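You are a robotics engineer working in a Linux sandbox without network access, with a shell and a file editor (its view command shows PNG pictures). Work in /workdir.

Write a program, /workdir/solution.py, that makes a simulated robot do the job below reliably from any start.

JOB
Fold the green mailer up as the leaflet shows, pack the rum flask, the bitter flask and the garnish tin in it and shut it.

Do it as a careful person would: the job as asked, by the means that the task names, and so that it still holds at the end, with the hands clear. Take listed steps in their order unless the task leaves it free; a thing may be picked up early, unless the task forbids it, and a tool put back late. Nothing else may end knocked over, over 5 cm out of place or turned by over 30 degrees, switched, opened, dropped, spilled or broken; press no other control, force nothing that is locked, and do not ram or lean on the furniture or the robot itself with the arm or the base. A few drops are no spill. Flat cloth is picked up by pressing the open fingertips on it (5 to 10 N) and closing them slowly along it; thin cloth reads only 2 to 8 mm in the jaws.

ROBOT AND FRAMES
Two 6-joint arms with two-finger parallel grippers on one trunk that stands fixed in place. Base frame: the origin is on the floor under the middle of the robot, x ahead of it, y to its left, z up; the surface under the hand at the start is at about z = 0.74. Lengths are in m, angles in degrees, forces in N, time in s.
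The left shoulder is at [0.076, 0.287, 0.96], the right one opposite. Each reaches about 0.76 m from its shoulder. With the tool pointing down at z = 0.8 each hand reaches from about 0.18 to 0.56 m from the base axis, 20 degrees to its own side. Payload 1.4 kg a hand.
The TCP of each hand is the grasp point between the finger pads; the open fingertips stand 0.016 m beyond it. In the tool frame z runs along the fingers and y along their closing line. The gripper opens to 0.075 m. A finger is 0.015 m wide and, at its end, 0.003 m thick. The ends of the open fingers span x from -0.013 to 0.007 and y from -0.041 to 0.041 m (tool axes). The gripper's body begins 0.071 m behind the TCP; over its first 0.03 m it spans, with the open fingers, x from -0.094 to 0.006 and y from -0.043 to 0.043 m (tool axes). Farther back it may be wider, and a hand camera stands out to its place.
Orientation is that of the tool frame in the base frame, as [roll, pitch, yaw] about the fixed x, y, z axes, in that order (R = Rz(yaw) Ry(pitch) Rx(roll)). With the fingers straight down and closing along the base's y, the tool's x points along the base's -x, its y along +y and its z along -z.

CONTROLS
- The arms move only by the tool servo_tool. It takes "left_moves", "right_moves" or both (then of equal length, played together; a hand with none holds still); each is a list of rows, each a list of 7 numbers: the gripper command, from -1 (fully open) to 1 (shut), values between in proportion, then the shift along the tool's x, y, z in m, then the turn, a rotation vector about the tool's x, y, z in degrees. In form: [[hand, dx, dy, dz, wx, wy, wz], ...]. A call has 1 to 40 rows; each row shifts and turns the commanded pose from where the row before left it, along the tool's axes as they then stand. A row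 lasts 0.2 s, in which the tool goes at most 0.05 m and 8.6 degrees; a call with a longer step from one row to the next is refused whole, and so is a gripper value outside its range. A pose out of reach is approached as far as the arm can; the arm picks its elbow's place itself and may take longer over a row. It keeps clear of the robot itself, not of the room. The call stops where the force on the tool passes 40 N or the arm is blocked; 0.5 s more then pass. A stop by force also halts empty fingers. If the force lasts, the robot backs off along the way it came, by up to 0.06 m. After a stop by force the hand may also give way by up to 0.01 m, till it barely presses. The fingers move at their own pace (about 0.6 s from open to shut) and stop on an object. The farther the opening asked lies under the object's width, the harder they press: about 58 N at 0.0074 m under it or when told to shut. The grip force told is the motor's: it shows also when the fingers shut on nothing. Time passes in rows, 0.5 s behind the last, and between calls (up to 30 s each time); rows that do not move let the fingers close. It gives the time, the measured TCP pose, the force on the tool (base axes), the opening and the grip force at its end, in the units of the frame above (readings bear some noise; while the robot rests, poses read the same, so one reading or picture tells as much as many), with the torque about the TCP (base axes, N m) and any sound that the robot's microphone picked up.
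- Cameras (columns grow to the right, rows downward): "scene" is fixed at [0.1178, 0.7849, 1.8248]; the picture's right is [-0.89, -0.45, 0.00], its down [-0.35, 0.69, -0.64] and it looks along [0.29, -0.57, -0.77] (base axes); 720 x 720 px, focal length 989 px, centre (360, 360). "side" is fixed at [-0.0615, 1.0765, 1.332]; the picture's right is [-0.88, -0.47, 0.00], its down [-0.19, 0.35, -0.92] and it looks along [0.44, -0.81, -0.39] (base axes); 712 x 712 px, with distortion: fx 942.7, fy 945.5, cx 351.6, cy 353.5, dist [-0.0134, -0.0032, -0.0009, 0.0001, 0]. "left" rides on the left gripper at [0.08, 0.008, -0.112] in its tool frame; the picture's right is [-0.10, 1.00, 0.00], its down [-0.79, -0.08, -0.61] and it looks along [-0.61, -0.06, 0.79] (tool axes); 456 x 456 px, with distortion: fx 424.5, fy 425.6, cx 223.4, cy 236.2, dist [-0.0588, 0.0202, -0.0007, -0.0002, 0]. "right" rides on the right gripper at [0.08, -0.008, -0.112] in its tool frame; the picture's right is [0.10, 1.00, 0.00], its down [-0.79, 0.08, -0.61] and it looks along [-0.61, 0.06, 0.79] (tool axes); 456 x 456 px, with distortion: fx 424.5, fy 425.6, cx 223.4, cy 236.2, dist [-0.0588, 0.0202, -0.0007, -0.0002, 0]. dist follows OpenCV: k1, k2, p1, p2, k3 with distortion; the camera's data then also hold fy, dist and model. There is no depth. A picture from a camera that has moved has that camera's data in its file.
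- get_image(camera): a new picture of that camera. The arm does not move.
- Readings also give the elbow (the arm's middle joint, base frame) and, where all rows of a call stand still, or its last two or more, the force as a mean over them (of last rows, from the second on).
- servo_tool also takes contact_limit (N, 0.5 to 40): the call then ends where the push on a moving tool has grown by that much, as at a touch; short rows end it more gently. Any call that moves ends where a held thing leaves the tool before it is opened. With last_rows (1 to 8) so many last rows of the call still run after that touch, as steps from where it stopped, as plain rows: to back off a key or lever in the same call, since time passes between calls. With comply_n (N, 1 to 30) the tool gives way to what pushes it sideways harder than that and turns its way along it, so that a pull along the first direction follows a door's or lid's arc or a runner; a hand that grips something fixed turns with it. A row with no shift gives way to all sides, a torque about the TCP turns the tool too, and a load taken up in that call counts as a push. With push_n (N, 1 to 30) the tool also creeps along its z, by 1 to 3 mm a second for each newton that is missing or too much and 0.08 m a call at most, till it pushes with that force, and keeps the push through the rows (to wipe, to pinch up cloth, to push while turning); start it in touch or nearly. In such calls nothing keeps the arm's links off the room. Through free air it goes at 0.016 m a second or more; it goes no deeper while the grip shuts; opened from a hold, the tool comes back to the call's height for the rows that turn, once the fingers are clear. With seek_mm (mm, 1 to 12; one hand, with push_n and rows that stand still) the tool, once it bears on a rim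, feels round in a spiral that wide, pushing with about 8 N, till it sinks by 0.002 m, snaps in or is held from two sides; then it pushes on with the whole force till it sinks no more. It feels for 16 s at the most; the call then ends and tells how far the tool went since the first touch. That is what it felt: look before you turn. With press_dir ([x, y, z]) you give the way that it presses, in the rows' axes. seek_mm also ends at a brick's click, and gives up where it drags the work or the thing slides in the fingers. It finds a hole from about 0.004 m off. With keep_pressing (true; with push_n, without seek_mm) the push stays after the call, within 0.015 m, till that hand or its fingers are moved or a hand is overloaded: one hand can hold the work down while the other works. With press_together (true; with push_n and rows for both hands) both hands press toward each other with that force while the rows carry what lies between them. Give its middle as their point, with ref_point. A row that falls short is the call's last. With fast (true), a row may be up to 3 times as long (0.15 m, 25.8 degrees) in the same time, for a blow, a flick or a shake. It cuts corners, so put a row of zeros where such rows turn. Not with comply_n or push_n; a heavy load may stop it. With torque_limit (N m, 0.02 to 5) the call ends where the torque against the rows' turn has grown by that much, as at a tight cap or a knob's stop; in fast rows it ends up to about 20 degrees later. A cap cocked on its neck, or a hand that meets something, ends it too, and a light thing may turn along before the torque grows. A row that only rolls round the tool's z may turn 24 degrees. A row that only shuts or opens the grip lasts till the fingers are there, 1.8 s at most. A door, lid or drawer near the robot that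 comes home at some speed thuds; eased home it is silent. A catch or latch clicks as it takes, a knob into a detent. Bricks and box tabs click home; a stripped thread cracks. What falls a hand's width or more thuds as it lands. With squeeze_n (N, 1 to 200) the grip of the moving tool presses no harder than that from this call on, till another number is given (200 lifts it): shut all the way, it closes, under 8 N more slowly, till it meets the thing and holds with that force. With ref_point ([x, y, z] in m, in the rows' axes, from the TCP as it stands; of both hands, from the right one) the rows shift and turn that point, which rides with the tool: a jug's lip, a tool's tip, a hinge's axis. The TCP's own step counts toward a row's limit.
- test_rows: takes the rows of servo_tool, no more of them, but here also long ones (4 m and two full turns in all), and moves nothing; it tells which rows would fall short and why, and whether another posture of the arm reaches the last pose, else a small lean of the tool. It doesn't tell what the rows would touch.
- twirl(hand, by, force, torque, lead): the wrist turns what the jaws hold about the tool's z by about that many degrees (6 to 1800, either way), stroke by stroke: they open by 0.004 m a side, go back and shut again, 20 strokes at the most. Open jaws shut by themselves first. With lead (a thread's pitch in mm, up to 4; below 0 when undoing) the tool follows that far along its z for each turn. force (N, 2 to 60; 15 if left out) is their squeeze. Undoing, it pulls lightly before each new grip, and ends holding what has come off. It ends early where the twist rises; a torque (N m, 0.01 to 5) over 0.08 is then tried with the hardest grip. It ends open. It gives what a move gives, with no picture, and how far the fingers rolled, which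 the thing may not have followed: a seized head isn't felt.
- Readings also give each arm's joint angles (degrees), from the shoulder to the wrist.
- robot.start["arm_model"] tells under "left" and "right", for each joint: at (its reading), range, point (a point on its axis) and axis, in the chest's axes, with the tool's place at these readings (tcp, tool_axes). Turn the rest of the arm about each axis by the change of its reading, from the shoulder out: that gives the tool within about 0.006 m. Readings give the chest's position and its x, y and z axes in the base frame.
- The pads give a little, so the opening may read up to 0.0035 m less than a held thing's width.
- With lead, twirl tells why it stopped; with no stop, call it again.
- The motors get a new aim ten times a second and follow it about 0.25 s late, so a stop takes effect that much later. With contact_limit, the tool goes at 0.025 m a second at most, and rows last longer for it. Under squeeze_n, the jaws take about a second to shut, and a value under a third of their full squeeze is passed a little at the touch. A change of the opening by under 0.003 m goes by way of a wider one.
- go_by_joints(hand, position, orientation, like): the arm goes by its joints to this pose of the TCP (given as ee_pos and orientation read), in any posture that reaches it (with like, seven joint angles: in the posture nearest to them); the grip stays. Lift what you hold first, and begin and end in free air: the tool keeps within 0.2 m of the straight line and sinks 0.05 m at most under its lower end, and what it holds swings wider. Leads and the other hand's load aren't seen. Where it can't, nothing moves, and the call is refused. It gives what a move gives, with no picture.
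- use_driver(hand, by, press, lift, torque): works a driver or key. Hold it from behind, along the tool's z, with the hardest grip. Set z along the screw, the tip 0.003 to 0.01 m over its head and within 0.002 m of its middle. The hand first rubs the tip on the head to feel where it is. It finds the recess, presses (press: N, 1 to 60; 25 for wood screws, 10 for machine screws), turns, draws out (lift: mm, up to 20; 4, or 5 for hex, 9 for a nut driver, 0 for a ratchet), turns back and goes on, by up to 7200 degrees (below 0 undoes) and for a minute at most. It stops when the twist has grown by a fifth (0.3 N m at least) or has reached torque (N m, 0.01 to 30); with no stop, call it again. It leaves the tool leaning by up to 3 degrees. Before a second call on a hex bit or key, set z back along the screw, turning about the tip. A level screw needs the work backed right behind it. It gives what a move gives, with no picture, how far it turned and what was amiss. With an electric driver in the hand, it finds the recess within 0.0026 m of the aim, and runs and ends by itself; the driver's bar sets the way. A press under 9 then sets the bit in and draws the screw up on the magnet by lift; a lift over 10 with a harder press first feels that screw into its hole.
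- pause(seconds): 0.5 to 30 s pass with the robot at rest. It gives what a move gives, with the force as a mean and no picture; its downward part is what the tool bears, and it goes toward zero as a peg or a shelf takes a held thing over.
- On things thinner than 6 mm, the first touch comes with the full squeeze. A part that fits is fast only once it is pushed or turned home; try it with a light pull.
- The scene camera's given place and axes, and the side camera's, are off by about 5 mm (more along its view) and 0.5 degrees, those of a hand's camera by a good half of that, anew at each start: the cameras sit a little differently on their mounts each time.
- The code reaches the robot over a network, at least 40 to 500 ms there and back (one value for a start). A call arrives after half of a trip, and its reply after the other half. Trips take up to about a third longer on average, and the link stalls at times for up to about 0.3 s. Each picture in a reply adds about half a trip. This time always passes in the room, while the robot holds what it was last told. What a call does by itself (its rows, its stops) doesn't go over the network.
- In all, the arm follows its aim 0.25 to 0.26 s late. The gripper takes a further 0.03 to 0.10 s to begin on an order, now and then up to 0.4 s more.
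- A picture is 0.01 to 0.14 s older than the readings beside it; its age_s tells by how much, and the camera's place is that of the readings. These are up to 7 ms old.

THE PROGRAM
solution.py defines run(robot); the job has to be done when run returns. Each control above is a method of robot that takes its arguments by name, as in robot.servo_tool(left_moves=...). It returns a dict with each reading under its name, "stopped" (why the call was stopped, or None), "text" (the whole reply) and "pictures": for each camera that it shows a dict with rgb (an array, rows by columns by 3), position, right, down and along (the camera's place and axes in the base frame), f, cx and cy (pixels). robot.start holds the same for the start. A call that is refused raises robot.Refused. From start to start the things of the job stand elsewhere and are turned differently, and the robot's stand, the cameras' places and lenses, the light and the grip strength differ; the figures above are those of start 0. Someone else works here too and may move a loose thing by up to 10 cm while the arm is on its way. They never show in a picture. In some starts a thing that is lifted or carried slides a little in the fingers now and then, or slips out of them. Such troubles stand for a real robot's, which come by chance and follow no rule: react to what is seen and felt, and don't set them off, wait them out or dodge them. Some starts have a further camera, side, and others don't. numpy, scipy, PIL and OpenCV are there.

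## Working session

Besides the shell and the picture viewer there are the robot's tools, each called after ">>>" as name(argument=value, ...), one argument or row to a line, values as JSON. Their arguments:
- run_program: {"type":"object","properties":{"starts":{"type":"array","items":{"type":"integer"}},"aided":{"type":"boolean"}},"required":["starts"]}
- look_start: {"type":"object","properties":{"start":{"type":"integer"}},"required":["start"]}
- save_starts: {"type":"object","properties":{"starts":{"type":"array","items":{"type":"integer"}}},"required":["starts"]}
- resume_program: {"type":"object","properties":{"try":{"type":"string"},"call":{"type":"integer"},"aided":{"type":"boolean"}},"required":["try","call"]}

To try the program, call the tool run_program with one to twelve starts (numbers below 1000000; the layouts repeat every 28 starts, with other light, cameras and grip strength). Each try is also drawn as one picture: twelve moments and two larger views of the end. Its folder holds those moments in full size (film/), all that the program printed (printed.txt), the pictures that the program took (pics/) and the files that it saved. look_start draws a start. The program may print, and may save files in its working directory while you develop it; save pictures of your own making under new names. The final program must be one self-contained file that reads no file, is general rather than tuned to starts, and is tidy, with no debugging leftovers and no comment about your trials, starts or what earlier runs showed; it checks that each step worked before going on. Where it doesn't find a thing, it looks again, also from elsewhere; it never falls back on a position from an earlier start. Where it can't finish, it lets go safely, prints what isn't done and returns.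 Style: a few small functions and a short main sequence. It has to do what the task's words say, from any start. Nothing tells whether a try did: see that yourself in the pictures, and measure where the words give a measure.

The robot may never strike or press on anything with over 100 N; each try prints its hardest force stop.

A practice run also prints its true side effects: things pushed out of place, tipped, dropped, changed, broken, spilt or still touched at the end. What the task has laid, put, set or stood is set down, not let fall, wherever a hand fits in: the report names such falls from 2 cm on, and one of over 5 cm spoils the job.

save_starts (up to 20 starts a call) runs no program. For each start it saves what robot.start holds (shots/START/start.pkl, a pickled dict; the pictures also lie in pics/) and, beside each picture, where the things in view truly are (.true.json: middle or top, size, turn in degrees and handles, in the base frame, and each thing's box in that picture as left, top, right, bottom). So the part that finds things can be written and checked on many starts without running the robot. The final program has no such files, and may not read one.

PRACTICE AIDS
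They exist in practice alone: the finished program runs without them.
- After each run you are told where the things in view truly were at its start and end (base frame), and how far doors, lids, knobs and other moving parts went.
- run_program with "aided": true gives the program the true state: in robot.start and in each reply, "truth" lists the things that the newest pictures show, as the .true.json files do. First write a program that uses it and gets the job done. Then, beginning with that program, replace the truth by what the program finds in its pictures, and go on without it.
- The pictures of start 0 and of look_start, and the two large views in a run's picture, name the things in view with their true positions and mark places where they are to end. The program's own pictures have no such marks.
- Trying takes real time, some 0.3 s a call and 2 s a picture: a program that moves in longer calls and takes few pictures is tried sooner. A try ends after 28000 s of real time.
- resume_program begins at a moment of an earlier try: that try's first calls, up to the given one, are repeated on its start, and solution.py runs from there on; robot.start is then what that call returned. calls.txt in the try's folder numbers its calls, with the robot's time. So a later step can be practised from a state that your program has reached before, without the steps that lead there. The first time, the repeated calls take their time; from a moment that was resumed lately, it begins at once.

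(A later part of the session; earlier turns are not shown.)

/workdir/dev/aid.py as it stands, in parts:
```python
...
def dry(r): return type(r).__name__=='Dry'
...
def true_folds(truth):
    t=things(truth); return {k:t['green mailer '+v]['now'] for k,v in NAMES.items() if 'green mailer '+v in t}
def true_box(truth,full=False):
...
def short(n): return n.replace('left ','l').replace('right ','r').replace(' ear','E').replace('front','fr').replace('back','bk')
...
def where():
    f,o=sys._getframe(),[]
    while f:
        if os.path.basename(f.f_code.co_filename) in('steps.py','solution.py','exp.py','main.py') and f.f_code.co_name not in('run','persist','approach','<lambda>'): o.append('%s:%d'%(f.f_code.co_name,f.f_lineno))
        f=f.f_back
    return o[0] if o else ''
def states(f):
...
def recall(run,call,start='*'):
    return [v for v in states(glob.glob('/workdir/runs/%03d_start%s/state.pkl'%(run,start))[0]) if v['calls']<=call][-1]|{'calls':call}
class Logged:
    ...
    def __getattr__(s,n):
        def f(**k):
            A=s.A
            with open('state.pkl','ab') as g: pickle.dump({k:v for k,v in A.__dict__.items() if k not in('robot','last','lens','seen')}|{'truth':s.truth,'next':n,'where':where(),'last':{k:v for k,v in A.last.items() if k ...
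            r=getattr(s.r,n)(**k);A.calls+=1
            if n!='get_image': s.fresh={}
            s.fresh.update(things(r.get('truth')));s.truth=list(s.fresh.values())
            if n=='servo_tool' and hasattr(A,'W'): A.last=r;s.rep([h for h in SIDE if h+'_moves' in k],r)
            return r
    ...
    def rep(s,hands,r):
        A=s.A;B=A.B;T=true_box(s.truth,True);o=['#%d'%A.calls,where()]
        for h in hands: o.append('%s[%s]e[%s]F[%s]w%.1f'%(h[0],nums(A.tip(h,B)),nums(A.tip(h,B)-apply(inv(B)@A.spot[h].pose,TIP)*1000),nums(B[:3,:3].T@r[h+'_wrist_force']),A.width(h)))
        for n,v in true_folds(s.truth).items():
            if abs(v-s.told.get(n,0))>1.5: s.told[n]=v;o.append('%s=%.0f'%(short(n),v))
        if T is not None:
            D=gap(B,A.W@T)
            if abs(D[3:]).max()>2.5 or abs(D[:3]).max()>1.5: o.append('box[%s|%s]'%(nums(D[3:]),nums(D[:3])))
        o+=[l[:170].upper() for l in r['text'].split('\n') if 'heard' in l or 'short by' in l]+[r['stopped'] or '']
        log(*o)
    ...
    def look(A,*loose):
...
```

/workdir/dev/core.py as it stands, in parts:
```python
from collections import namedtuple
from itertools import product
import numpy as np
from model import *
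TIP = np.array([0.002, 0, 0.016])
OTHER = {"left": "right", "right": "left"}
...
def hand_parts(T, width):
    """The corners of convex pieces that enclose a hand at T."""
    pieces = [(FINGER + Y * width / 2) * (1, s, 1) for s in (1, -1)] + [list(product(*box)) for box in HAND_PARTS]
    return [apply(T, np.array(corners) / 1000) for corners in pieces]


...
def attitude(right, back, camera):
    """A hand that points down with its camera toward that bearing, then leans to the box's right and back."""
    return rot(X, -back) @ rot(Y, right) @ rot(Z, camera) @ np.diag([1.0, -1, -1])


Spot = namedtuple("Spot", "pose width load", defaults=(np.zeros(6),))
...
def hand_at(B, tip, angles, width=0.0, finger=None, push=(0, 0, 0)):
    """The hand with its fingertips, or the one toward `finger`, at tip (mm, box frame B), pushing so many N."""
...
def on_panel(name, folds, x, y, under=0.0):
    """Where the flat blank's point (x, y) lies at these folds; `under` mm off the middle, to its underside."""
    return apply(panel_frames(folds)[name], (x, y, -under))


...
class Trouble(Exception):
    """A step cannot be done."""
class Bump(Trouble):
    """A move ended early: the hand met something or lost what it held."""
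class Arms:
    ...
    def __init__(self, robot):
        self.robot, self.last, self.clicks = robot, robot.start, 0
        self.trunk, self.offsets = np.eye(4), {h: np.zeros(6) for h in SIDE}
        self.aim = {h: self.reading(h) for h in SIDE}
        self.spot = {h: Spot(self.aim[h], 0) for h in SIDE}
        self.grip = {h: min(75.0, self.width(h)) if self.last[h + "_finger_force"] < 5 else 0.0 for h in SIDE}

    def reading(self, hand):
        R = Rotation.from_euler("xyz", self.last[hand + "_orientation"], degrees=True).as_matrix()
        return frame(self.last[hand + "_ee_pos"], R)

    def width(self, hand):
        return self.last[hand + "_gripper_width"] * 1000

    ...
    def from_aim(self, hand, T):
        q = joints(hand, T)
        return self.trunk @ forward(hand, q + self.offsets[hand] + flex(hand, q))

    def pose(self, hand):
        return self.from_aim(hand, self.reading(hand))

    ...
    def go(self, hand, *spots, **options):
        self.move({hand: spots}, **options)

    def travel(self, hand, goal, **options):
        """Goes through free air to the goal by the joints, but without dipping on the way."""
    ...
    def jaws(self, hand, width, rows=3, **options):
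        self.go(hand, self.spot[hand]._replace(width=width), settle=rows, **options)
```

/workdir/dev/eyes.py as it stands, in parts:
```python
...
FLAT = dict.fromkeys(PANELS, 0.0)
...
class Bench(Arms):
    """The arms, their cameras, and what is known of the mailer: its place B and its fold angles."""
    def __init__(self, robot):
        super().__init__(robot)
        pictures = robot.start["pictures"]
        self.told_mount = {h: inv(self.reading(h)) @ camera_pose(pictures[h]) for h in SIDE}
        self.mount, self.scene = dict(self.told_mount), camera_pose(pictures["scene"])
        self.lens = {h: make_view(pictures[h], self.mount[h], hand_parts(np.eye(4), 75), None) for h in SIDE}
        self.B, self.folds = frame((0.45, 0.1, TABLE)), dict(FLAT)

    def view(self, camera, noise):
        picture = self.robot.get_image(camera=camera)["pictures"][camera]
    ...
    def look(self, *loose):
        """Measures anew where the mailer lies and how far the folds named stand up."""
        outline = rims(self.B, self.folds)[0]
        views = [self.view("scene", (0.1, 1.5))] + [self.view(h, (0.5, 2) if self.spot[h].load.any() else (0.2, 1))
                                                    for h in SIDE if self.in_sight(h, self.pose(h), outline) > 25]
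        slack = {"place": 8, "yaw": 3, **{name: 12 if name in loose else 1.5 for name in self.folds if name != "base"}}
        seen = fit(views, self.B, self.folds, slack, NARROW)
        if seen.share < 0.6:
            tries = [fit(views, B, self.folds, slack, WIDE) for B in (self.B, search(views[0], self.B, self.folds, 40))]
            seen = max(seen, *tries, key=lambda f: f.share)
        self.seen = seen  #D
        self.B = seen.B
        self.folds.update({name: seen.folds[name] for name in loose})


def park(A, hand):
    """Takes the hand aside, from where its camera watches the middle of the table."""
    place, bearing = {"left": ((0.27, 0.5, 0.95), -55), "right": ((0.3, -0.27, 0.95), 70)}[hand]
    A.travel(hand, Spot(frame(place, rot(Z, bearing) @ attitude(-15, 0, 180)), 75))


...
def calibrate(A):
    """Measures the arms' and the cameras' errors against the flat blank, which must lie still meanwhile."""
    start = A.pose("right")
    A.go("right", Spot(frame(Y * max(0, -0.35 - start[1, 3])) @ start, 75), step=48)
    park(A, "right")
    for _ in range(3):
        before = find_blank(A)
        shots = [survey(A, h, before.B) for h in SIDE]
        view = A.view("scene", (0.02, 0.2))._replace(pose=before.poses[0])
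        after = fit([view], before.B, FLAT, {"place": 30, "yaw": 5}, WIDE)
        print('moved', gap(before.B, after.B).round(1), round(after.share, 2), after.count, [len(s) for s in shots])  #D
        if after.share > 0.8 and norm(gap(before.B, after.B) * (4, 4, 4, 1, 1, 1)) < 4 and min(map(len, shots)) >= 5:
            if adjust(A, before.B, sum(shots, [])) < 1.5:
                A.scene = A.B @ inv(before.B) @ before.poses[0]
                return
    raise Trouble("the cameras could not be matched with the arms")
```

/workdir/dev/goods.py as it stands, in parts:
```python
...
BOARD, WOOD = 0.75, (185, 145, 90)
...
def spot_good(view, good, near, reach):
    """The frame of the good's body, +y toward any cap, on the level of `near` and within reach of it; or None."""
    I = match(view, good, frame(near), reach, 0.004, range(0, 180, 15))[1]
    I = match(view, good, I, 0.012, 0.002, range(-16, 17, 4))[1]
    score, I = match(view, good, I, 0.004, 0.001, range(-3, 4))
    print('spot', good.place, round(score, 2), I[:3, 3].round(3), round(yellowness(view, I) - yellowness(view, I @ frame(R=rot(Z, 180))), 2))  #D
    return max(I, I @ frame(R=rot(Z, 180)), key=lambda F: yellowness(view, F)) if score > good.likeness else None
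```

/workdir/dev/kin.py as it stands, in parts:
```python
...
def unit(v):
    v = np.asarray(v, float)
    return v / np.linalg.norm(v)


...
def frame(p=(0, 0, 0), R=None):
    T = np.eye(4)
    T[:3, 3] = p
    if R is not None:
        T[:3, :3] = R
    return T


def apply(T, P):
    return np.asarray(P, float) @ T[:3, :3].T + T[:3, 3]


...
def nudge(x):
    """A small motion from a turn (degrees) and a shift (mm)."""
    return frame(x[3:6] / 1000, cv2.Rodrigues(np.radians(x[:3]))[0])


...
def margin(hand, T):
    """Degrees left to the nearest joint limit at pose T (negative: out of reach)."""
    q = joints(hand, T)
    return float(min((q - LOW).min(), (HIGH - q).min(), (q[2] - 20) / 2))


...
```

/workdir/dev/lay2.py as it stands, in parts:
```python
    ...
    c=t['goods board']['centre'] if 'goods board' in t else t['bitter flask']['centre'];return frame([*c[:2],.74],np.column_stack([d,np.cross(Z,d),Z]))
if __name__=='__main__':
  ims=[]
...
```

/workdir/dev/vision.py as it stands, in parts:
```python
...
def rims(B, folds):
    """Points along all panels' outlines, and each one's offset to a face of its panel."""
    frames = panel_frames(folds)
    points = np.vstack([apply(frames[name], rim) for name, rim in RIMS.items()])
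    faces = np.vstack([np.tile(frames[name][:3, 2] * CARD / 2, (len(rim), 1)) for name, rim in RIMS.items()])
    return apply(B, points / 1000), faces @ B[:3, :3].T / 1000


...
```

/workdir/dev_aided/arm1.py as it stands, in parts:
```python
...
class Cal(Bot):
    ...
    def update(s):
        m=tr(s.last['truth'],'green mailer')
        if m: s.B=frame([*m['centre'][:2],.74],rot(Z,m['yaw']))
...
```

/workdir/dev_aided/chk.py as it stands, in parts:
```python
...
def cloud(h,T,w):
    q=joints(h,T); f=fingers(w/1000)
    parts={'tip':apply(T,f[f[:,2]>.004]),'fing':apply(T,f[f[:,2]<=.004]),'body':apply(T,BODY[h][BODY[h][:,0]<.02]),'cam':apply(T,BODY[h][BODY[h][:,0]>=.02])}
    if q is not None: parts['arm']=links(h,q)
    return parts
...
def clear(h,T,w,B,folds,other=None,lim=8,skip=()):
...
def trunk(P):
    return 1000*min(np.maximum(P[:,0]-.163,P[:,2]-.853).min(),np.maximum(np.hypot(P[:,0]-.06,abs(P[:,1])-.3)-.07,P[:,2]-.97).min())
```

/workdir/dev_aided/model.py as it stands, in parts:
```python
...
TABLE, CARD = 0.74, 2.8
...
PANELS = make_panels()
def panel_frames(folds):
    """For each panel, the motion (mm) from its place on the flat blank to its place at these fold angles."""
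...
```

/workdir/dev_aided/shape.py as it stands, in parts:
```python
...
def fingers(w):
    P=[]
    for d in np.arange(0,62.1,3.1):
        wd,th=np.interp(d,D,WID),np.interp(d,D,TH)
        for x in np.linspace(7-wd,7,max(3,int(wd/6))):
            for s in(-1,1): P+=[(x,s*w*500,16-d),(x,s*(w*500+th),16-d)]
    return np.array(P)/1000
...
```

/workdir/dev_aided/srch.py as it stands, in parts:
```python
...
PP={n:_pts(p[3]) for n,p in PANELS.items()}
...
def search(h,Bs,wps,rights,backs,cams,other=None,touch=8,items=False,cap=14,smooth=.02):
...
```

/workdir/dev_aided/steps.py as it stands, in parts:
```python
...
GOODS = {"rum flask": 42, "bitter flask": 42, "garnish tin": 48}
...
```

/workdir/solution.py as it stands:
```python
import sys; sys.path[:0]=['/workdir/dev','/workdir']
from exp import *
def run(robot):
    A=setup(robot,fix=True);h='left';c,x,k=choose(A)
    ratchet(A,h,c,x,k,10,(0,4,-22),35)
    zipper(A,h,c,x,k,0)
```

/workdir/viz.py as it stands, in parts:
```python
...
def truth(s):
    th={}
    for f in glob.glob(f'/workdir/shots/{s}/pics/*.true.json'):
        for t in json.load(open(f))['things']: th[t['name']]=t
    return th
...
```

```bash
cd /workdir; mv dev/steps.py dev/steps_aided.py
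cat > dev/hold.py <<'E'
from eyes import *

BACK_PLACE = frame((0.42, 0.21, TABLE))
SIDE_PLACE = {1: frame((0.385, 0.245, TABLE), rot(Z, -90)), -1: frame((0.41, 0.16, TABLE), rot(Z, -90))}
LAST_PLACE = frame((0.38, 0.16, TABLE), rot(Z, -60))
HAND, NAME = {-1: "left", 1: "right"}, {-1: "left ", 1: "right "}
Hold = namedtuple("Hold", "hand x side camera")
HOLDS = [Hold(hand, x, lean * np.cos(np.radians(camera)), camera)
         for hand, x, lean, camera in product(SIDE, (-35, 35), range(-20, 31, 10), (180, 0))]


def mirrored(s, angles):
    """Hand angles given for the box's right side, for side s."""
    right, back, camera = angles
    return (right, back, camera) if s > 0 else (-right, back, -180 - camera)


def at(B, s, tip, angles, width=0.0, finger=None, push=0):
    """hand_at for side s (1: right, -1: left), given as for the right side, pushing down so many N."""
    m = np.array([s, 1, 1])
    return hand_at(B, m * tip, mirrored(s, angles), width, None if finger is None else m * finger, -Z * push)


def backed(spot, mm):
    """The hand drawn back along its fingers."""
    return Spot(spot.pose @ frame(-Z * mm / 1000), spot.width)


def shifted(spot, B, mm):
    return Spot(frame(B[:3, :3] @ mm / 1000) @ spot.pose, spot.width)


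def raised(spot, mm):
    return shifted(spot, np.eye(4), Z * mm)


def closed(spot, width=0):
    return spot._replace(width=width)


def between(keys, t):
    """The row of keys {t: values} at t."""
    ts = sorted(keys)
    return np.array([np.interp(t, ts, column) for column in np.array([keys[k] for k in ts], float).T])


def about(point, axis, deg):
    p = np.asarray(point) / 1000
    return frame(p, rot(axis, deg)) @ frame(-p)


def room(hand, *spots):
    """The least that is left to a joint's limit (degrees), to the trunk or to the table (mm) at these spots."""
    body = np.vstack([part for spot in spots for part in hand_parts(spot.pose, 0)[2:]])
    return min(1000 * np.maximum(body[:, 0] - 0.16, body[:, 2] - 0.853).min(), 1000 * (body[:, 2].min() - TABLE),
               *(margin(hand, spot.pose) for spot in spots))


def comfort(hold, *spots):
    return min(10, room(hold.hand, *spots)) - abs(hold.side) / 10 - 3 * (hold.hand == "right")


def hover(A, s):
    """Takes a hand to its waiting place beside the box, clear of the standing lid."""
    A.travel(HAND[s], at(A.B, s, (185, -20, 110), (20, -12, -15), 75))


def confirm(A, *loose):
    """Looks again before a hand goes in; a mailer that lies elsewhere now calls for a new approach."""
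    before = A.B
    A.look(*loose)
    if not near(before, A.B):
        raise Bump("the mailer has moved")


def near(B, goal):
    return (abs(gap(B, goal)) < (4, 4, 4, 12, 12, 12)).all()


def nip(B, hold, fold, depth, spare=0, push=0):
    """The hand astride the front wall at that fold: its edge on the outer finger, the inner fingertip on its face."""
    width = (depth * np.cos(np.radians(fold)) + CARD) / np.sin(np.radians(fold))
    edge = on_panel("front", {"front": fold}, hold.x, -119.4, CARD / 2)
    return hand_at(B, edge - (0, spare / 2, depth), (hold.side, 0, hold.camera), min(75, width + spare), -Y, -Z * push)


def bite(fold):
    return min(22, 63 * np.sin(np.radians(fold)) - 7)


def upright(B, hold, depth=22):
    return hand_at(B, on_panel("front", {"front": 88}, hold.x, depth - 119.4), (hold.side, -2, hold.camera))


def pinch(A, hold):
    """Takes the creased front wall between the fingers and stands it up."""
    hand, fold = hold.hand, A.folds["front"]
    A.travel(hand, raised(nip(A.B, hold, fold, bite(fold), 22), 55))
    confirm(A, "front")
    fold = min(A.folds["front"], 88)
    depth = bite(fold)
    A.go(hand, raised(nip(A.B, hold, fold, depth, 22), 30))
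    A.go(hand, nip(A.B, hold, fold, depth, 22), step=12, settle=1)
    A.go(hand, closed(nip(A.B, hold, fold, depth)), settle=3, squeeze_n=16)
    A.go(hand, *[closed(nip(A.B, hold, a, depth, push=6)) for a in np.arange(fold, 88.5, 4)], step=5)
    A.go(hand, upright(A.B, hold, depth), settle=3, squeeze_n=200)
    if not 1.2 < A.width(hand) < 5:
        raise Bump("the front wall is not between the fingers")
    A.hold, A.folds["front"] = hold, 88
    A.look()


def let_go(A):
    """Opens the hand that holds the front wall, giving way as the wall springs back."""
    x, _, z = A.tip(A.hold.hand, A.B)
    hold, depth, rest = A.hold._replace(x=x), max(8, 64 - z), 85 if A.folds["right outer"] > 45 else 48
    way = [nip(A.B, hold, a, depth, 1) for a in np.arange(88, rest, -8)]
    A.go(hold.hand, *way, nip(A.B, hold, rest, depth, 24), step=8, settle=2)
    A.go(hold.hand, raised(A.spot[hold.hand], 65))
    A.hold, A.folds["front"] = None, rest
    A.look("front")


def route(A, goal):
    """Places that take the mailer to the goal in a bow that keeps it off the robot, the goods and the far side."""
    outline, turn = rims(np.eye(4), A.folds)[0][::4], gap(A.B, goal)[2]
    goods = np.array([I[:2, 3] for I in A.goods.values()] + [(0, 0)])

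    def trespass(way):
        points = np.vstack([apply(B, outline) for B in way])[:, :2]
        deep = np.c_[0.18 - points[:, 0], points[:, 0] - 0.68, 0.09 - norm(points[:, None] - goods, axis=2)]
        return (np.maximum(deep, 0) ** 2).sum() + 0.02 * (np.diff([B[:2, 3] for B in way], axis=0) ** 2).sum()
    return min(([frame(A.B[:3, 3] + (goal - A.B)[:3, 3] * t + np.r_[bow, 0] * np.sin(np.pi * t), rot(Z, turn * t) @ A.B[:3, :3])
                 for t in np.linspace(0, 1, 13)] for bow in product((-0.09, -0.06, -0.03, 0, 0.03, 0.06), (0, 0.04, 0.08))),
               key=trespass)


def leg(hold, way):
    """As much of the way as that hold's arm can go, with room to let go of the wall."""
    for i, B in enumerate(way):
        if room(hold.hand, upright(B, hold), nip(B, hold, 40, 22, 24), raised(upright(B, hold), 50)) < 2.5:
            return way[:i]
    return way


def bring(A, goal):
    """Slides the mailer to the goal by its front wall, with a new hold wherever an arm's reach ends."""
    for _ in range(6):
        if near(A.B, goal):
            return
        if not A.hold:
            way = route(A, goal)
            hold = max(HOLDS, key=lambda hold: (len(leg(hold, way)), comfort(hold, *[upright(B, hold) for B in way[::4]])))
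            park(A, OTHER[hold.hand])
            pinch(A, hold)
        hand, way = A.hold.hand, leg(A.hold, route(A, goal)) or [A.B]
        park(A, OTHER[hand])
        grasp, A.B = inv(A.B) @ A.pose(hand), way[-1]
        A.go(hand, *[raised(Spot(B @ grasp, 0), 4) for B in way], Spot(A.B @ grasp, 0), step=15, turn=6, settle=1)
        let_go(A)
    raise Trouble("the mailer cannot be brought into reach")


def steady(A, place, s, force):
    """Has the mailer at that place, held down on the table by its front wall with the hand of side s."""
    bring(A, place)
    hold = Hold(HAND[s], 45 * s, 30 * s, 90 * s - 90)
    if A.hold != hold:
        if A.hold:
            let_go(A)
        hover(A, -s)
        hover(A, s)
        pinch(A, hold)
        A.go(hold.hand, Spot(A.pose(hold.hand), 0, np.r_[-Z * force, 0, 0, 0]), step=8, settle=1)


def pin(A, hand, spot):
    """Presses the shut fingertips on the card; spot(z, push) gives the hand's place."""
    A.go(hand, spot(14, 0))
    A.go(hand, spot(0, 0), step=5, settle=1)
    A.go(hand, spot(CARD, 20), step=8, settle=1)


def unpin(A, hand):
    A.go(hand, raised(A.spot[hand], 0), step=10)
    A.go(hand, raised(A.spot[hand], 60))
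E
cat > dev/fold.py <<'E'
from hold import *

CREASES = {"front": (frame((0, -0.0565, 0)), 62.9), "flap": (frame((0, 0.2292, 0), rot(Z, 180)), 56.6)}
SWEEP = {0: (-35, 50, 180), 30: (-30, 45, 180), 45: (-30, 45, 180), 75: (-15, 28, 180), 100: (-10, 25, 180)}
LID = {50: (68, -15, -90, 16), 70: (68, 10, -65, 12), 90: (60, 15, -60, 9), 110: (45, 15, -60, 5), 160: (45, 15, -60, 2)}
EARS = {"back": {0: (48, 10, -80), 30: (48, 5, -85), 60: (48, -17, -105), 75: (45, -27, -125), 90: (40, -36, -135),
                 120: (25, -48, -130), 150: (17, -56, -138), 175: (5, -58, -138)},
        "front": {60: (15, -40, -135), 90: (25, -35, -135), 120: (30, -30, -135), 140: (40, -25, -135), 158: (45, -15, -125)}}
ROLL = ((118, 44, 30, 0), (125, 44, 30, 62), (150, 46, 30, 66), (178, 52, 30, 70), (200, 58, 24, 69), (225, 62, 16, 55),
        (240, 61, 10, 42), (250, 60, 5, 30))
WINGS = {1: {30: (55, -20, -30), 60: (55, -50, -60), 145: (55, -50, -60), 170: (55, -65, -60)},
         -1: {0: (-55, 10, -195), 30: (-70, -5, -165), 60: (-70, -20, -150), 120: (-70, -20, -150), 145: (-55, -35, -150),
              170: (-40, -50, -150)}}
GIVE = {-10: (87, 0), 0: (88, 0), 15: (92, 6), 45: (92, 6), 90: (90, 0), 120: (85, -3), 170: (83, -10)}


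def ratchet(A, name):
    """Creases a flat panel: one finger pins beside its crease while the other levers its edge up."""
    crease, length = CREASES[name]
    if name == "flap":
        bring(A, BACK_PLACE)

    def astride(hold, z, lean, width=75, push=0):
        return hand_at(A.B @ crease, (hold.x, 6.5, z), (hold.side, lean, hold.camera), width, Y, (0, push / 5, -push))
    hold = max(HOLDS, key=lambda hold: comfort(hold, astride(hold, 0, -3), astride(hold, 0, 38, 60), astride(hold, 60, 0)))
    hand, tight = hold.hand, length - 18
    park(A, OTHER[hand])
    A.travel(hand, astride(hold, 60, 0))
    confirm(A, name)
    for _ in range(4):
        if A.folds[name] > 15:
            break
        A.go(hand, astride(hold, 10, -2))
        A.go(hand, astride(hold, 0, -2), step=5, settle=1)
        A.go(hand, astride(hold, CARD, -3, 75, 14), step=8, settle=1)
        A.go(hand, closed(astride(hold, CARD, -3, length + 7, 14), tight), settle=5, squeeze_n=8)
        width = A.width(hand)
        A.go(hand, *[closed(astride(hold, CARD, a, width, 14), tight) for a in (12, 25, 38)], turn=5)
        A.go(hand, closed(astride(hold, CARD, 35, width, 10), 75), settle=2)
        A.go(hand, astride(hold, 15, 10), astride(hold, 30, 0), settle=1)
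        A.folds[name] += 7
        A.look(name)
    A.go(hand, astride(hold, 90, 0))
    return A.folds[name] > 15


def raise_back(A):
    """The right hand pins the base while the left one, hooked under the flap, folds the back wall over."""
    def base(z, push):
        return hand_at(A.B, (0, 0, z), (-20, -40, 185), push=-Z * push)

    def behind(a, y=272, under=-4):
        return hand_at(A.B, on_panel("lid", {"back": a}, -30, y, under), between(SWEEP, a))
    bring(A, BACK_PLACE)
    A.travel("left", shifted(behind(0), A.B, (0, 35, 60)))
    A.travel("right", base(70, 0))
    confirm(A, "flap")
    pin(A, "right", base)
    A.go("left", shifted(behind(0), A.B, (0, 35, 0)))
    A.go("left", behind(0), step=10, settle=1)
    A.go("left", *[behind(a) for a in (8, 16, 24, 32, 40, 50, 60, 70, 80, 90, 103)], step=20, settle=2)
    A.folds.update(back=41)  #D
    A.go("left", *[behind(a) for a in (85, 70, 55, 40)], behind(40, 218, 6))
    A.go("left", *[behind(a, 228 - a / 4, 3) for a in (55, 70, 85, 100, 112, 122)], step=20, settle=5)
    A.go("left", *[behind(a, 222, 3) for a in (100, 85, 70, 55)], behind(50, 250, 3), settle=1)
    A.folds.update(back=58)
    unpin(A, "right")
    A.look("back", "lid", "flap")
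    top = on_panel("flap", A.folds, -30, 286)
    A.go("left", hand_at(A.B, top + (0, 35, -20), (-25, 15, 180)), hand_at(A.B, top + (0, 20, 25), (-30, 0, 180)))
    park(A, "right")
    A.go("left", hand_at(A.B, top + (0, -120, 25), (-30, 0, 180), 75))
    A.look("back", "lid", "flap", "front")
    return A.folds["back"] > 48


def behind_lid(A, s, a, x=100, y=182, push=0):
    *angles, under = between(LID, a)
    return at(A.B, s, on_panel("lid", {"back": a}, x, y, under), angles, push=push)


def reach_behind_lid(A, s, a):
    outside = shifted(behind_lid(A, s, a), A.B, (65 * s, 0, 0))
    A.travel(HAND[s], backed(outside, 40))
    A.go(HAND[s], outside, behind_lid(A, s, a), step=20)


def overbend_back(A):
    """Presses the back wall far forward for a while, so that it stays upright by itself."""
    def outer_wall(z, push):
        return at(A.B, -1, (155, 10, z), (33, -5, -90), push=push)
    bring(A, SIDE_PLACE[1])
    hover(A, -1)
    hover(A, 1)
    confirm(A, "back", "lid", "flap", "front")
    A.travel("left", shifted(outer_wall(60, 0), A.B, (-15, 0, 0)))
    pin(A, "left", outer_wall)
    reach_behind_lid(A, 1, min(A.folds["back"], 75) - 3)
    A.go("right", *[behind_lid(A, 1, a) for a in (70, 85, 100, 115, 126, 136)], step=15)
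    A.go("right", behind_lid(A, 1, 136, 72, 126), step=12)
    A.go("right", *[behind_lid(A, 1, a, 72, 126, push) for a, push in ((143, 6), (150, 13), (154, 22))], step=6, settle=5)
    A.robot.pause(seconds=12)
    A.folds["back"] = 86
    A.go("right", *[behind_lid(A, 1, a, 72, 126) for a in (150, 140, 125, 110, 95, 80, 75)], step=15)
    A.go("right", shifted(A.spot["right"], A.B, (110, 5, 10)))
    unpin(A, "left")
    hover(A, -1)
    hover(A, 1)
    A.look("back", "lid", "flap", "front")
    return A.folds["back"] > 75


def fold_ear(A, s, wall):
    """Sweeps an ear inward and well past square, so that it springs back to about a right angle."""
    hand, ear = HAND[s], NAME[s] + wall + " ear"

    def behind(a, off=0):
        tip = on_panel(ear, {wall: A.folds[wall], ear: a}, s * 137, 70.5 if wall == "back" else -70.5, 4 + off)
        return hand_at(A.B, tip, mirrored(s, between(EARS[wall], a)))
    steady(A, SIDE_PLACE[s], -s, 10)
    outside = shifted(behind(0, 8), A.B, (40 * s, 0, 0))
    A.travel(hand, raised(outside, 70))
    A.go(hand, outside, behind(0, 8), step=20)
    A.go(hand, *[behind(a) for a in (0, 20, 40, 60, 75, 90, 105, 120, 135, 150, 165, 178)], step=10, settle=8)
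    A.folds[ear] = 90
    A.go(hand, *[behind(a) for a in (160, 140, 120, 100, 80)], behind(75, 4), step=15)
    A.go(hand, shifted(A.spot[hand], A.B, (25 * s, 0, 70)))
    hover(A, s)
    A.look(ear, "back", "lid")
    return A.folds[ear] > 60


def stand_back(A, s):
    """Nudges the back wall upright again, which draws its ear down to the base."""
    hand = HAND[s]
    steady(A, SIDE_PLACE[s], -s, 10)
    reach_behind_lid(A, s, min(A.folds["back"], 84) - 6)
    A.go(hand, behind_lid(A, s, 89), step=6, settle=2)
    A.folds["back"] = 87
    A.go(hand, behind_lid(A, s, 78), step=10)
    A.go(hand, shifted(A.spot[hand], A.B, (85 * s, 0, 0)))
    hover(A, s)
    A.look("back", "lid")
    return A.folds["back"] > 82


def roll_side(A, s):
    """Lifts an outer wall, rolls its top and inner wall over the ears and latches them."""
    hand, holder, walls = HAND[s], HAND[-s], [NAME[s] + part for part in ("outer", "top", "inner")]

    def finger(x, z, r, deg, lean, front, width=0, y=-10):
        tip = (x + r * np.cos(np.radians(deg)), y, z + r * np.sin(np.radians(deg)))
        return at(A.B, s, np.array(tip), (lean, -front, -90), width, -X)
    steady(A, SIDE_PLACE[s], -s, 10)
    held, (edge, deg) = A.spot[holder], (230, 5) if s > 0 else (100, 7)
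    A.travel(hand, finger(250, 70, 0, 0, 50, 15))
    A.go(hand, finger(243, 12, 0, 0, 55, 15))
    A.go(holder, Spot(held.pose, 0), Spot(A.B @ about((-s * edge, 0, 0), Y, -s * deg) @ inv(A.B) @ held.pose, 0), step=8, settle=1)
    A.go(hand, finger(208, 10, 0, 0, 55, 15), step=15)
    A.go(holder, Spot(held.pose, 0), held, step=8, settle=1)
    A.folds[walls[0]] = 90  #D
    A.go(hand, *[finger(98.2, 1.4, 108, a, 55 - a * 0.25, 15 + a * 0.15) for a in (12, 20, 30, 45, 60, 75, 90, 100)], step=15)
    A.folds.update(dict.fromkeys(walls, 90))
    for pair in zip(ROLL[::2], ROLL[1::2]):
        A.go(hand, *[finger(95, 66, r, a, lean, 30, width, -8) for a, r, lean, width in pair], step=8, settle=2)
    clicked = latch(A, s)
    hover(A, s)
    A.look(walls[0], "back", "lid")
    return clicked and A.folds[walls[0]] > 75


def latch(A, s):
    """Squeezes the double wall and drags it down till its tabs click, then presses on its top."""
    hand, clicks = HAND[s], A.clicks
    astride = lambda z: at(A.B, s, (95, -7, z), (0, -30, -90))
    on_top = lambda z, push=0: at(A.B, s, (90.5, -6, z), (0, -20, -45), push=push)
    for _ in range(3):
        A.go(hand, astride(16), step=4, settle=4, squeeze_n=200)
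        A.jaws(hand, 0, squeeze_n=7)
        A.go(hand, astride(10), step=2, settle=2)
        A.jaws(hand, 30)
        if A.clicks > clicks:
            break
    A.go(hand, backed(A.spot[hand], 85), squeeze_n=200)
    A.go(hand, on_top(85), settle=2)
    A.go(hand, on_top(69), step=5, settle=1)
    A.go(hand, on_top(65, 18), step=8, settle=2)
    A.go(hand, on_top(90))
    return A.clicks > clicks


def fold_wing(A, s):
    """Sweeps a wing of the lid inward and well past square."""
    hand, wing = HAND[s], NAME[s] + "wing"

    def behind(a, off=0, pressing=True):
        back, lid = between(GIVE, a if pressing else -10)
        return hand_at(A.B, on_panel(wing, {"back": back, "lid": lid, wing: a}, s * 130, 178, 4 + off), between(WINGS[s], a))
    steady(A, LAST_PLACE, -s, 6)
    outside = shifted(behind(-10, 8), A.B, (45 * s, 0, 0))
    A.travel(hand, shifted(outside, A.B, (20 * s, -40, 20)))
    A.go(hand, outside, behind(-10, 8), step=20)
    A.go(hand, *[behind(a) for a in (*range(0, 151, 15), 160, 168)], step=10, settle=2)
    A.folds[wing] = 92
    A.go(hand, *[behind(a, 0, False) for a in (150, 130, 110, 90, 75)], step=15)
    A.go(hand, shifted(A.spot[hand], A.B, (50 * s, -10, 10)))
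    hover(A, s)
    A.look(wing, "back", "lid", "flap")
    return A.folds[wing] > 78


def crease_flap(A):
    """Pinches the tuck flap at the top of the open lid and holds it folded forward for a while."""
    def pinching(a, width=0):
        folds = {**A.folds, "flap": a}
        return hand_at(A.B, on_panel("flap", folds, 0, 251), (-15, 90 - folds["back"] - folds["lid"] - a, 180), width)
    if A.hold:
        let_go(A)
    bring(A, LAST_PLACE)
    hover(A, 1)
    hover(A, -1)
    confirm(A, "back", "lid", "flap")
    start = pinching(A.folds["flap"], 50)
    A.travel("left", shifted(backed(start, 50), A.B, (-90, -40, 0)))
    A.go("left", backed(start, 50), start, step=15, settle=1)
    A.jaws("left", 0, squeeze_n=200)
    A.go("left", *[pinching(a) for a in np.linspace(A.folds["flap"], 95, 9)], turn=5, settle=1)
    A.robot.pause(seconds=6)
    A.folds["flap"] = 52
    A.go("left", *[pinching(a) for a in (80, 65, 52)])
    A.jaws("left", 35)
    A.go("left", backed(A.spot["left"], 55))
    hover(A, -1)
    A.look("back", "lid", "flap")
    return A.folds["flap"] > 38


def shut(A):
    """Leads the lid down by its flap, steers the flap in behind the front wall and presses the lid home."""
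    def on_flap(ajar, flap, push=0, y=37, most=20, off=0):
        lean = min(ajar - np.degrees(np.arcsin(y * np.sin(np.radians(flap)) / 56)), most)
        tip = on_panel("flap", {"back": 90, "lid": 90 - ajar, "flap": flap}, 0, 229.2 + y, 1.5 + off)
        return hand_at(A.B, tip, (0, lean, 180), 58, -Y, (0, 0.4 * push, -push))

    def on_lid(ajar, y, off=0, push=0):
        return hand_at(A.B, on_panel("lid", {"back": 90, "lid": 90 - ajar}, 0, 119.5 + y, 2 + off), (0, 0, 180), 72, Y, -Z * push)
    park(A, "right")
    confirm(A, "back", "lid", "flap")
    first = lambda off: on_flap(180 - A.folds["back"] - A.folds["lid"], A.folds["flap"], 0, 44, -15, off)
    A.travel("left", shifted(first(35), A.B, (-90, -20, 0)))
    A.go("left", first(30), first(3), step=15)
    A.folds.update(back=90, lid=90, flap=90)
    A.go("left", on_flap(75, 64, 2, 43, -5), on_flap(65, 76, 3, 40, 8), step=8)
    for way in (((56, 90, 4), (53, 105, 6), (50, 120, 8)), ((42, 122, 8), (34, 122, 8)), ((27, 120, 7), (22, 117, 6), (18, 114, 6))):
        A.go("left", *[on_flap(*key) for key in way], step=6, turn=4, settle=1)
    A.go("left", on_lid(17, 45, 0, 8), step=4, turn=4, settle=1)
    A.go("left", on_lid(8, 47, 0, 12), step=4, settle=2)
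    A.go("left", on_lid(8, 47, 10), on_lid(8, 88, 14), step=12, settle=1)
    A.go("left", *[on_lid(ajar, 88, 0, 4) for ajar in (8, 4, 0)], on_lid(0, 88, 0, 6), step=6, settle=2)
    A.robot.pause(seconds=8)
    A.go("left", on_lid(0, 88, 25), on_lid(0, 88, 60), step=12)
    hover(A, -1)
    A.look("lid", "front")
    return A.folds["lid"] > 80
E
cat > dev/pack.py <<'E'
from fold import *

SHOULDER = np.array([0.06, -0.3, 0])


def grip_on(F, tip, width=0, tilt=0):
    """The right hand astride a good that lies along y of frame F, rolled by tilt and raised to make up for it."""
    tip = np.add(tip, Z * width / 2 * np.sin(np.radians(abs(tilt))))
    return hand_at(F @ about(tip, Y, tilt), tip, (0, -36, -90), width)


def middle(name, I):
    return I @ frame(Y * GOODS[name].cap / 2000)


def best_grasp(name, I):
    """From which end and with which tilt the good at I is best taken; None where it is out of reach."""
    options = [(middle(name, I) @ frame(R=rot(Z, turn)), tilt) for turn in (0, 180) for tilt in (0, -6, 6, -12, 12)]
    rooms = [room("right", grip_on(F, (0, 4, 4), 64, tilt), grip_on(F, (0, 4, 25), 64, tilt)) for F, tilt in options]
    best = max(range(len(options)), key=lambda i: min(6, rooms[i]) - abs(options[i][1]) / 20)
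    return options[best] if rooms[best] > 1 else None


def locate(A, names):
    """Finds these goods in the scene picture or, failing that, with the right hand's camera from a few places."""
    missing = list(names)
    for place in (None, (0.3, -0.05), (0.3, -0.3), (0.42, -0.05), (0.42, -0.3), (0.2, -0.3)):
        if place:
            A.travel("right", Spot(frame((*place, 0.97), rot(Z, -100) @ attitude(0, 15, -90)), 75), settle=2)
        for view in [A.view("scene", None)] + [A.view("right", None)] * bool(place):
            for name in list(missing):
                I = spot_good(view, GOODS[name], (0.55, -0.15, BOARD), 0.38)
                if I is not None:
                    A.goods[name], A.eyes[name] = I, view.pose[:3, 3]
                    missing.remove(name)
        if not missing:
            return True
    raise Trouble("the %s is not in view" % missing[0])


def sunk(I, eye):
    """Where a good sighted from eye as if on the board would be if it lay on the table."""
    ray = I[:3, 3] + 0.02 * Z - eye
    return frame(ray * (TABLE - BOARD) / ray[2]) @ I


def look_closely(A, name):
    """The good's place as the right hand's camera sees it, on the floor at which that agrees with the first sight."""
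    view, first = A.view("right", None), A.goods[name]
    I = spot_good(view, GOODS[name], first[:3, 3], 0.05)
    if I is not None:
        I, first = min((I, first), (sunk(I, view.pose[:3, 3]), sunk(first, A.eyes[name])), key=lambda pair: norm(gap(*pair)[3:]))
        if norm(gap(first, I)[3:]) < 20:
            return I
    raise Bump("the %s has moved" % name)


def pull(A, name):
    """Hooks the fingers behind a good that lies too far to be grasped, and draws it nearer."""
    I, width = middle(name, A.goods[name]), GOODS[name].width
    F = max((I @ frame(R=rot(Z, turn)) for turn in (90, -90)), key=lambda F: F[:3, 1] @ (I[:3, 3] - SHOULDER))
    far = next((d for d in range(30, 200, 10) if best_grasp(name, frame(F[:3, 1] * (15 - d) / 1000) @ A.goods[name])), 100)
    hook = lambda y, z, lean, camera: hand_at(F, (0, width / 2 + y, z), (0, -lean, camera))
    angles = max(product(range(30, 71, 5), (0, -180)), key=lambda a: min(3, room("right", hook(22, 8, *a))) - a[0] / 50)
    A.travel("right", hook(10, 55, *angles))
    A.go("right", hook(22, 35, *angles), hook(22, 8, *angles), step=12, settle=1)
    A.go("right", hook(10 - far, 8, *angles), step=8, settle=1)
    A.go("right", hook(20 - far, 10, *angles), hook(20 - far, 80, *angles), step=20)


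def fetch(A, name):
    """Picks the good up, and gives the tilt at which it is held."""
    width, (F, tilt) = GOODS[name].width, best_grasp(name, A.goods[name])
    A.travel("right", backed(grip_on(F, (0, 4, 20), 75, tilt), 70), settle=2)
    F, tilt = best_grasp(name, look_closely(A, name)) or (F, tilt)
    A.go("right", grip_on(F, (0, -10, 35), width + 22, tilt))
    A.go("right", grip_on(F, (0, 4, 4), width + 22, tilt), step=10, settle=1)
    A.go("right", closed(grip_on(F, (0, 4, 4), width, tilt)), settle=6, squeeze_n=30)
    A.go("right", grip_on(F, (0, 0, 30), 0, tilt), grip_on(F, (0, -20, 60), 0, tilt), step=20)
    if abs(A.width("right") + 1 - width) > 4:
        raise Bump("the %s is not in the hand" % name)


def stow(A, name):
    """Sets the held good down in the box: the first two along the sides, the last between them."""
    width = GOODS[name].width
    x = (-1, 1, 0)[len(A.packed)] * (76 - width / 2)
    tilt = -15 * np.sign(x)
    over = lambda share, y, z, opening=0: closed(grip_on(A.B, (x * share, y, z), width, tilt * share ** 2), opening)
    A.travel("right", grip_on(A.B, (200, -20, 95)))
    A.go("right", over(0.5, 0, 95), over(0.85, 5, 55), over(1, 8, 22), step=25)
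    A.go("right", over(1, 8, 4 + CARD), step=6, settle=1)
    if abs(A.width("right") + 1 - width) > 4:
        raise Bump("the %s has slipped from the hand" % name)
    A.jaws("right", width + 4)
    A.packed.append(name)
    del A.goods[name]
    A.go("right", over(0.9, 5, 40, width + 4), over(0.5, -5, 95, width + 7), grip_on(A.B, (200, -20, 100), width + 7))


def pack(A):
    """Packs the goods in their order, but leaves any that lie too far for a grasp till the way to them is clear."""
    if A.hold:
        let_go(A)
    bring(A, LAST_PLACE)
    hover(A, 1)
    hover(A, -1)
    for _ in range(8):
        left = [name for name in GOODS if name not in A.packed]
        if not left:
            return True
        locate(A, left)
        within = [name for name in left if best_grasp(name, A.goods[name])]
        if within:
            confirm(A)
            fetch(A, within[0])
            stow(A, within[0])
        else:
            pull(A, min(left, key=lambda name: norm(A.goods[name][:3, 3] - SHOULDER)))
        hover(A, 1)
    return False
E
cat > dev/main.py <<'E'
from pack import *

JOBS = [("measure the arms against the flat mailer", calibrate), ("find the goods", locate, GOODS),
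        ("crease the front wall", ratchet, "front"), ("crease the tuck flap", ratchet, "flap"),
        ("raise the back wall", raise_back), ("stand the back wall up", overbend_back)]
for side in (1, -1):
    JOBS += [("fold the %sback ear in" % NAME[side], fold_ear, side, "back"),
             ("fold the %sfront ear in" % NAME[side], fold_ear, side, "front"),
             ("straighten the back wall", stand_back, side), ("roll the %swall" % NAME[side], roll_side, side)]
JOBS += [("pack the goods", pack), ("fold the right wing", fold_wing, 1), ("fold the left wing", fold_wing, -1),
         ("fold the tuck flap", crease_flap), ("shut the lid", shut)]


def get_clear(A):
    """Lets go of everything and draws both hands back from the work."""
    A.hold = None
    for hand in SIDE:
        here = Spot(A.pose(hand), min(75, A.width(hand) + 20))
        with suppress(Trouble):
            A.go(hand, here, settle=3, squeeze_n=200)
            A.go(hand, backed(here, 50), raised(backed(here, 50), 40), step=15)


def persist(A, job, step, *args):
    """Repeats a step till it reports success; after a mishap the hands first get clear."""
    for _ in range(4):
        try:
            if step(A, *args):
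                return
        except Bump as bump:
            print("While trying to %s: %s." % (job, bump))
            get_clear(A)
            A.look(*[name for name in ("front", "back", "lid", "flap") if A.folds[name]])
    raise Trouble("could not " + job)


def run(robot):
    A, jobs = Bench(robot), list(JOBS)
    try:
        while jobs:
            persist(A, *jobs[0])
            del jobs[0]
    except (Trouble, robot.Refused) as trouble:
        get_clear(A)
        print("Stopped: %s. Not done: %s." % (trouble, "; ".join(job[0] for job in jobs)))
    else:
        print("The mailer is folded, packed and shut.")
E
python3 - <<'E'
import re
p='/workdir/dev/eyes.py';s=open(p).read()
s=s.replace("        self.B, self.folds = frame((0.45, 0.1, TABLE)), dict(FLAT)\n","        self.B, self.folds = frame((0.45, 0.1, TABLE)), dict(FLAT)\n        self.hold, self.goods, self.eyes, self.packed = None, {}, {}, []\n")
s=s.replace("search(views[0], self.B, self.folds, 40)","search(views[0], self.B, self.folds, 180)")
s=s.replace("""                A.scene = A.B @ inv(before.B) @ before.poses[0]
                return
""","""                A.scene = A.B @ inv(before.B) @ before.poses[0]
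                return True
""")
s=s.replace("""    A.travel(hand, Spot(frame(place, rot(Z, bearing) @ attitude(-15, 0, 180)), 75))
""","""    A.travel(hand, Spot(frame(place, rot(Z, bearing) @ attitude(-15, 0, 180)), 75))
""")
open(p,'w').write(s)
p='/workdir/dev/core.py';s=open(p).read()
s=s.replace("from collections import namedtuple\n","from collections import namedtuple\nfrom contextlib import suppress\n")
open(p,'w').write(s)
p='/workdir/dev/aid.py';s=open(p).read()
s=s.replace("in('steps.py','solution.py','exp.py','main.py')","in('hold.py','fold.py','pack.py','solution.py','exp.py','main.py')").replace("not in('run','persist','approach','<lambda>')","not in('run','persist','confirm','<lambda>','go')")
open(p,'w').write(s)
E
cat > dev/dry.py <<'E'
"""Kinematic stand-in: python3 dev/dry.py starts... ; reports the least slack per source line."""
import sys;sys.path[:0]=['/workdir/dev','/workdir']
from srch import *
import viz,eyes,hold,fold,pack as packm,main,aid
from main import *
def cloud_of(name,I): w=GOODS[name].width/2000;return apply(middle(name,I),box((-w,w),(-.044,.044),(0,.02),.005))
class Dry:
    class Refused(Exception): pass
    def __init__(s,start=26,full=True,lim=3):
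        st=viz.start(start);t=viz.truth(start);m=t['green mailer'];s.B0=frame([*m['centre'][:2],.74],rot(Z,m['yaw']));s.lim=lim
        s.items={n:frame((*t[n]['centre'][:2],.75),rot(Z,t[n]['yaw']))@frame(-Y*GOODS[n].cap/2000) for n in GOODS if n in t}
        s.T={h:frame(st[h+'_ee_pos'],Rotation.from_euler('xyz',st[h+'_orientation'],degrees=True).as_matrix()) for h in SIDE};s.w={'left':75,'right':75}
        s.t,s.worst,s.n,s.full,s.out,s.held=0,{},0,full,{},0;s.start=s.reply()|{'pictures':st['pictures']}
    def reply(s):
        r={'stopped':None,'text':'click','clock':s.t}
        for h in SIDE: r.update({h+'_ee_pos':s.T[h][:3,3],h+'_orientation':Rotation.from_matrix(s.T[h][:3,:3]).as_euler('xyz',degrees=True),h+'_gripper_width':max(s.w[h],2.5,s.held*(h=='right'))/1000,h+'_finger_force':0,h+'_wrist_force':np.zeros(3)})
        return r
    def low(s,k,v): s.worst[k]=min(s.worst.get(k,1e9),v)
    def pause(s,seconds): s.t+=seconds;return s.reply()
    def servo_tool(s,left_moves=None,right_moves=None,**o):
        M={h:m for h,m in(('left',left_moves),('right',right_moves)) if m};n=len(list(M.values())[0]);s.t+=n*.2+.6;s.n+=1;s.worst={}
        f=sys._getframe();travel=False
        while f: travel|=f.f_code.co_name=='travel';f=f.f_back
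        W=aid.where();full=s.full==2 or s.full and(travel or W.split(':')[0] in('pinch','let_go','stow'))
        Bi=np.linalg.inv(s.A.B);F=panel_frames(s.A.folds);trees={k:cKDTree(apply(F[k],PP[k]),balanced_tree=False,compact_nodes=False) for k in PANELS} if full else {}
        G=[cloud_of(k,I) for k,I in s.items.items() if k not in s.A.packed];G=cKDTree(np.vstack(G)) if G and W.split(':')[0] not in('fetch','pull') and not s.held else None
        for i in range(n):
            for h,m in M.items():
                r=m[i];s.T[h]=s.T[h]@frame(r[1:4],Rotation.from_rotvec(r[4:],degrees=True).as_matrix());s.w[h]=(1-r[0])*37.5
                assert norm(r[1:4])<=.05 and norm(r[4:])<=8.6
                s.low(h[0]+'joint',margin(h,s.T[h])+2.6)
            if i%2==0 or i==n-1:
                C={h:cloud(h,s.A.from_aim(h,s.T[h]),s.w[h]) for h in SIDE};P={h:np.vstack(list(C[h].values())) for h in SIDE}
                s.low('hands',cKDTree(P['left'],balanced_tree=False,compact_nodes=False).query(P['right'],distance_upper_bound=.05)[0].min()*1000-15)
                for h in M:
                    s.low(h[0]+'trunk',trunk(np.vstack([C[h]['body'],C[h]['cam'],C[h]['arm'][:330]])))
                    b=apply(Bi,np.vstack([v for k,v in C[h].items() if k not in('tip','fing') or travel]))*1000;s.low(h[0]+'table',b[:,2].min()-3)
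                    if G: s.low(h[0]+'goods',G.query(P[h],distance_upper_bound=.03)[0].min()*1000-8)
                    s.low(h[0]+'far',(.69-P[h][:,0].max())*1000 if h=='left' else 99)
                    for k,t in trees.items(): s.low(h[0]+'/'+aid.short(k),t.query(b,distance_upper_bound=20)[0].min()-4)
        bad=' '.join('%s:%.0f'%kv for kv in s.worst.items() if kv[1]<s.lim)
        if bad: s.out.setdefault(W+('T' if travel else ''),[]).append(bad)
        return s.reply()
def dry_run(start,full=True,first=0,last=99,jitter=None,lim=3,talk=False):
    R=Dry(start,full,lim);A=R.A=Bench(R);A.B=R.B0;to=A.to_aim;A.to_aim=lambda h,T,load=None:to(h,T);notes=[]
    A.look=lambda *a:None
    def loc(A,names): A.goods={n:R.items[n] for n in names if n in R.items};A.packed+=[n for n in names if n not in R.items and len(names)<3]
    packm.locate=loc
    def closely(A,name): R.held=GOODS[name].width-1;return A.goods[name]
    packm.look_closely=closely
    def stow2(A,name): stow(A,name);R.held=0
    def pull2(A,name):
        pull(A,name);I=middle(name,R.items[name]);d=(apply(A.spot['right'].pose,TIP)-I[:3,3])*(1,1,0);d+=unit(d)*(GOODS[name].width/2+10)/1000;R.items[name]=frame(d)@R.items[name];notes.append('pull %s %.0f'%(name[0],norm(d)*1000))
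    def pinch2(A,h): notes.append('%s%d/%d/%d'%(h.hand[0],h.x,h.side,h.camera)) if abs(h.x)<40 else 0;pinch(A,h)
    def let2(A):
        let_go(A)
        if jitter is not None and any(np.allclose(A.B,G) for G in(BACK_PLACE,LAST_PLACE,*SIDE_PLACE.values())): A.B=A.B@nudge(np.array([0,0,jitter[2],jitter[0],jitter[1],0.]))
    packm.stow,packm.pull,hold.pinch,hold.let_go=stow2,pull2,pinch2,let2
    park(A,'right');park(A,'left');R.out={};loc(A,GOODS)
    try:
        for job in JOBS[2:last]:
            if job[1] is packm.pack: A.packed+=[n for n in GOODS if n not in R.items]
            ok=job[1](A,*job[2:])
            if not ok: notes.append('NOT OK '+job[0])
    except Trouble as e: notes.append('TROUBLE %s %s'%(job[0],e))
    return R,notes
if __name__=='__main__':
    seen=set()
    for s in map(int,sys.argv[1:]):
        R,notes=dry_run(s);print('==',s,R.n,'calls %.0f s'%R.t,*notes)
        for k,v in R.out.items():
            if (k,str(v)) not in seen: print('  ',k,' | '.join(v))
            seen.add((k,str(v)))
E
time python3 dev/dry.py 26
```

```text
== 26 308 calls 671 s l-35/0/180 l-35/0/180 l-35/0/180
   raise_back:59 ltable:1
   raise_back:60 ltable:1
   hover:65T l/lwing:-1 | r/rwing:0 | r/lid:1 r/flap:-3 | hands:-7 l/lid:-1 l/flap:-2
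   fold_ear:123 rtrunk:-13
   fold_ear:124 rtrunk:-5
   latch:185 hands:-0
   latch:186 hands:-4
   latch:187 hands:-5
   latch:188 hands:2
real	0m39.362s
user	0m39.384s
sys	0m0.129s
```

```bash
cd /workdir; python3 - <<'E'
p='/workdir/dev/aid.py';s=open(p).read()
s=s.replace("    return o[0] if o else ''","    return '' if not o else '<'.join(o[:2]) if o[0].split(':')[0] in('hover','pin','unpin','reach_behind_lid') else o[0]")
open(p,'w').write(s)
E
sed -n 118,126p dev/fold.py; python3 dev/dry.py 26; grep -h "short by\|SHORT" runs/04[0-7]_start26/printed.txt runs/03[5-9]_start26/printed.txt| cut -c1-250 | head
```

```text
        tip = on_panel(ear, {wall: A.folds[wall], ear: a}, s * 137, 70.5 if wall == "back" else -70.5, 4 + off)
        return hand_at(A.B, tip, mirrored(s, between(EARS[wall], a)))
    steady(A, SIDE_PLACE[s], -s, 10)
    outside = shifted(behind(0, 8), A.B, (40 * s, 0, 0))
    A.travel(hand, raised(outside, 70))
    A.go(hand, outside, behind(0, 8), step=20)
    A.go(hand, *[behind(a) for a in (0, 20, 40, 60, 75, 90, 105, 120, 135, 150, 165, 178)], step=10, settle=8)
    A.folds[ear] = 90
    A.go(hand, *[behind(a) for a in (160, 140, 120, 100, 80)], behind(75, 4), step=15)
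== 26 308 calls 671 s l-35/0/180 l-35/0/180 l-35/0/180
   raise_back:59 ltable:1
   raise_back:60 ltable:1
   hover:65<overbend_back:107T l/lwing:-1
   hover:65<overbend_back:108T r/rwing:0
   fold_ear:123 rtrunk:-13
   fold_ear:124 rtrunk:-5
   hover:65<roll_side:167T r/lid:1 r/flap:-3 | hands:-7 l/lid:-1 l/flap:-2
   latch:185 hands:-0
   latch:186 hands:-4
   latch:187 hands:-5
   latch:188 hands:2
STOP None ["left hand out of reach, approached as far as the arm can: row 2 (row 2: the arm would meet the robot's body; short by 0.009 m and 0.0 degrees)"]
STOP None ["left hand out of reach, approached as far as the arm can: row 1 (row 1: the arm would meet the robot's body; short by 0.009 m and 0.0 degrees)"]
```

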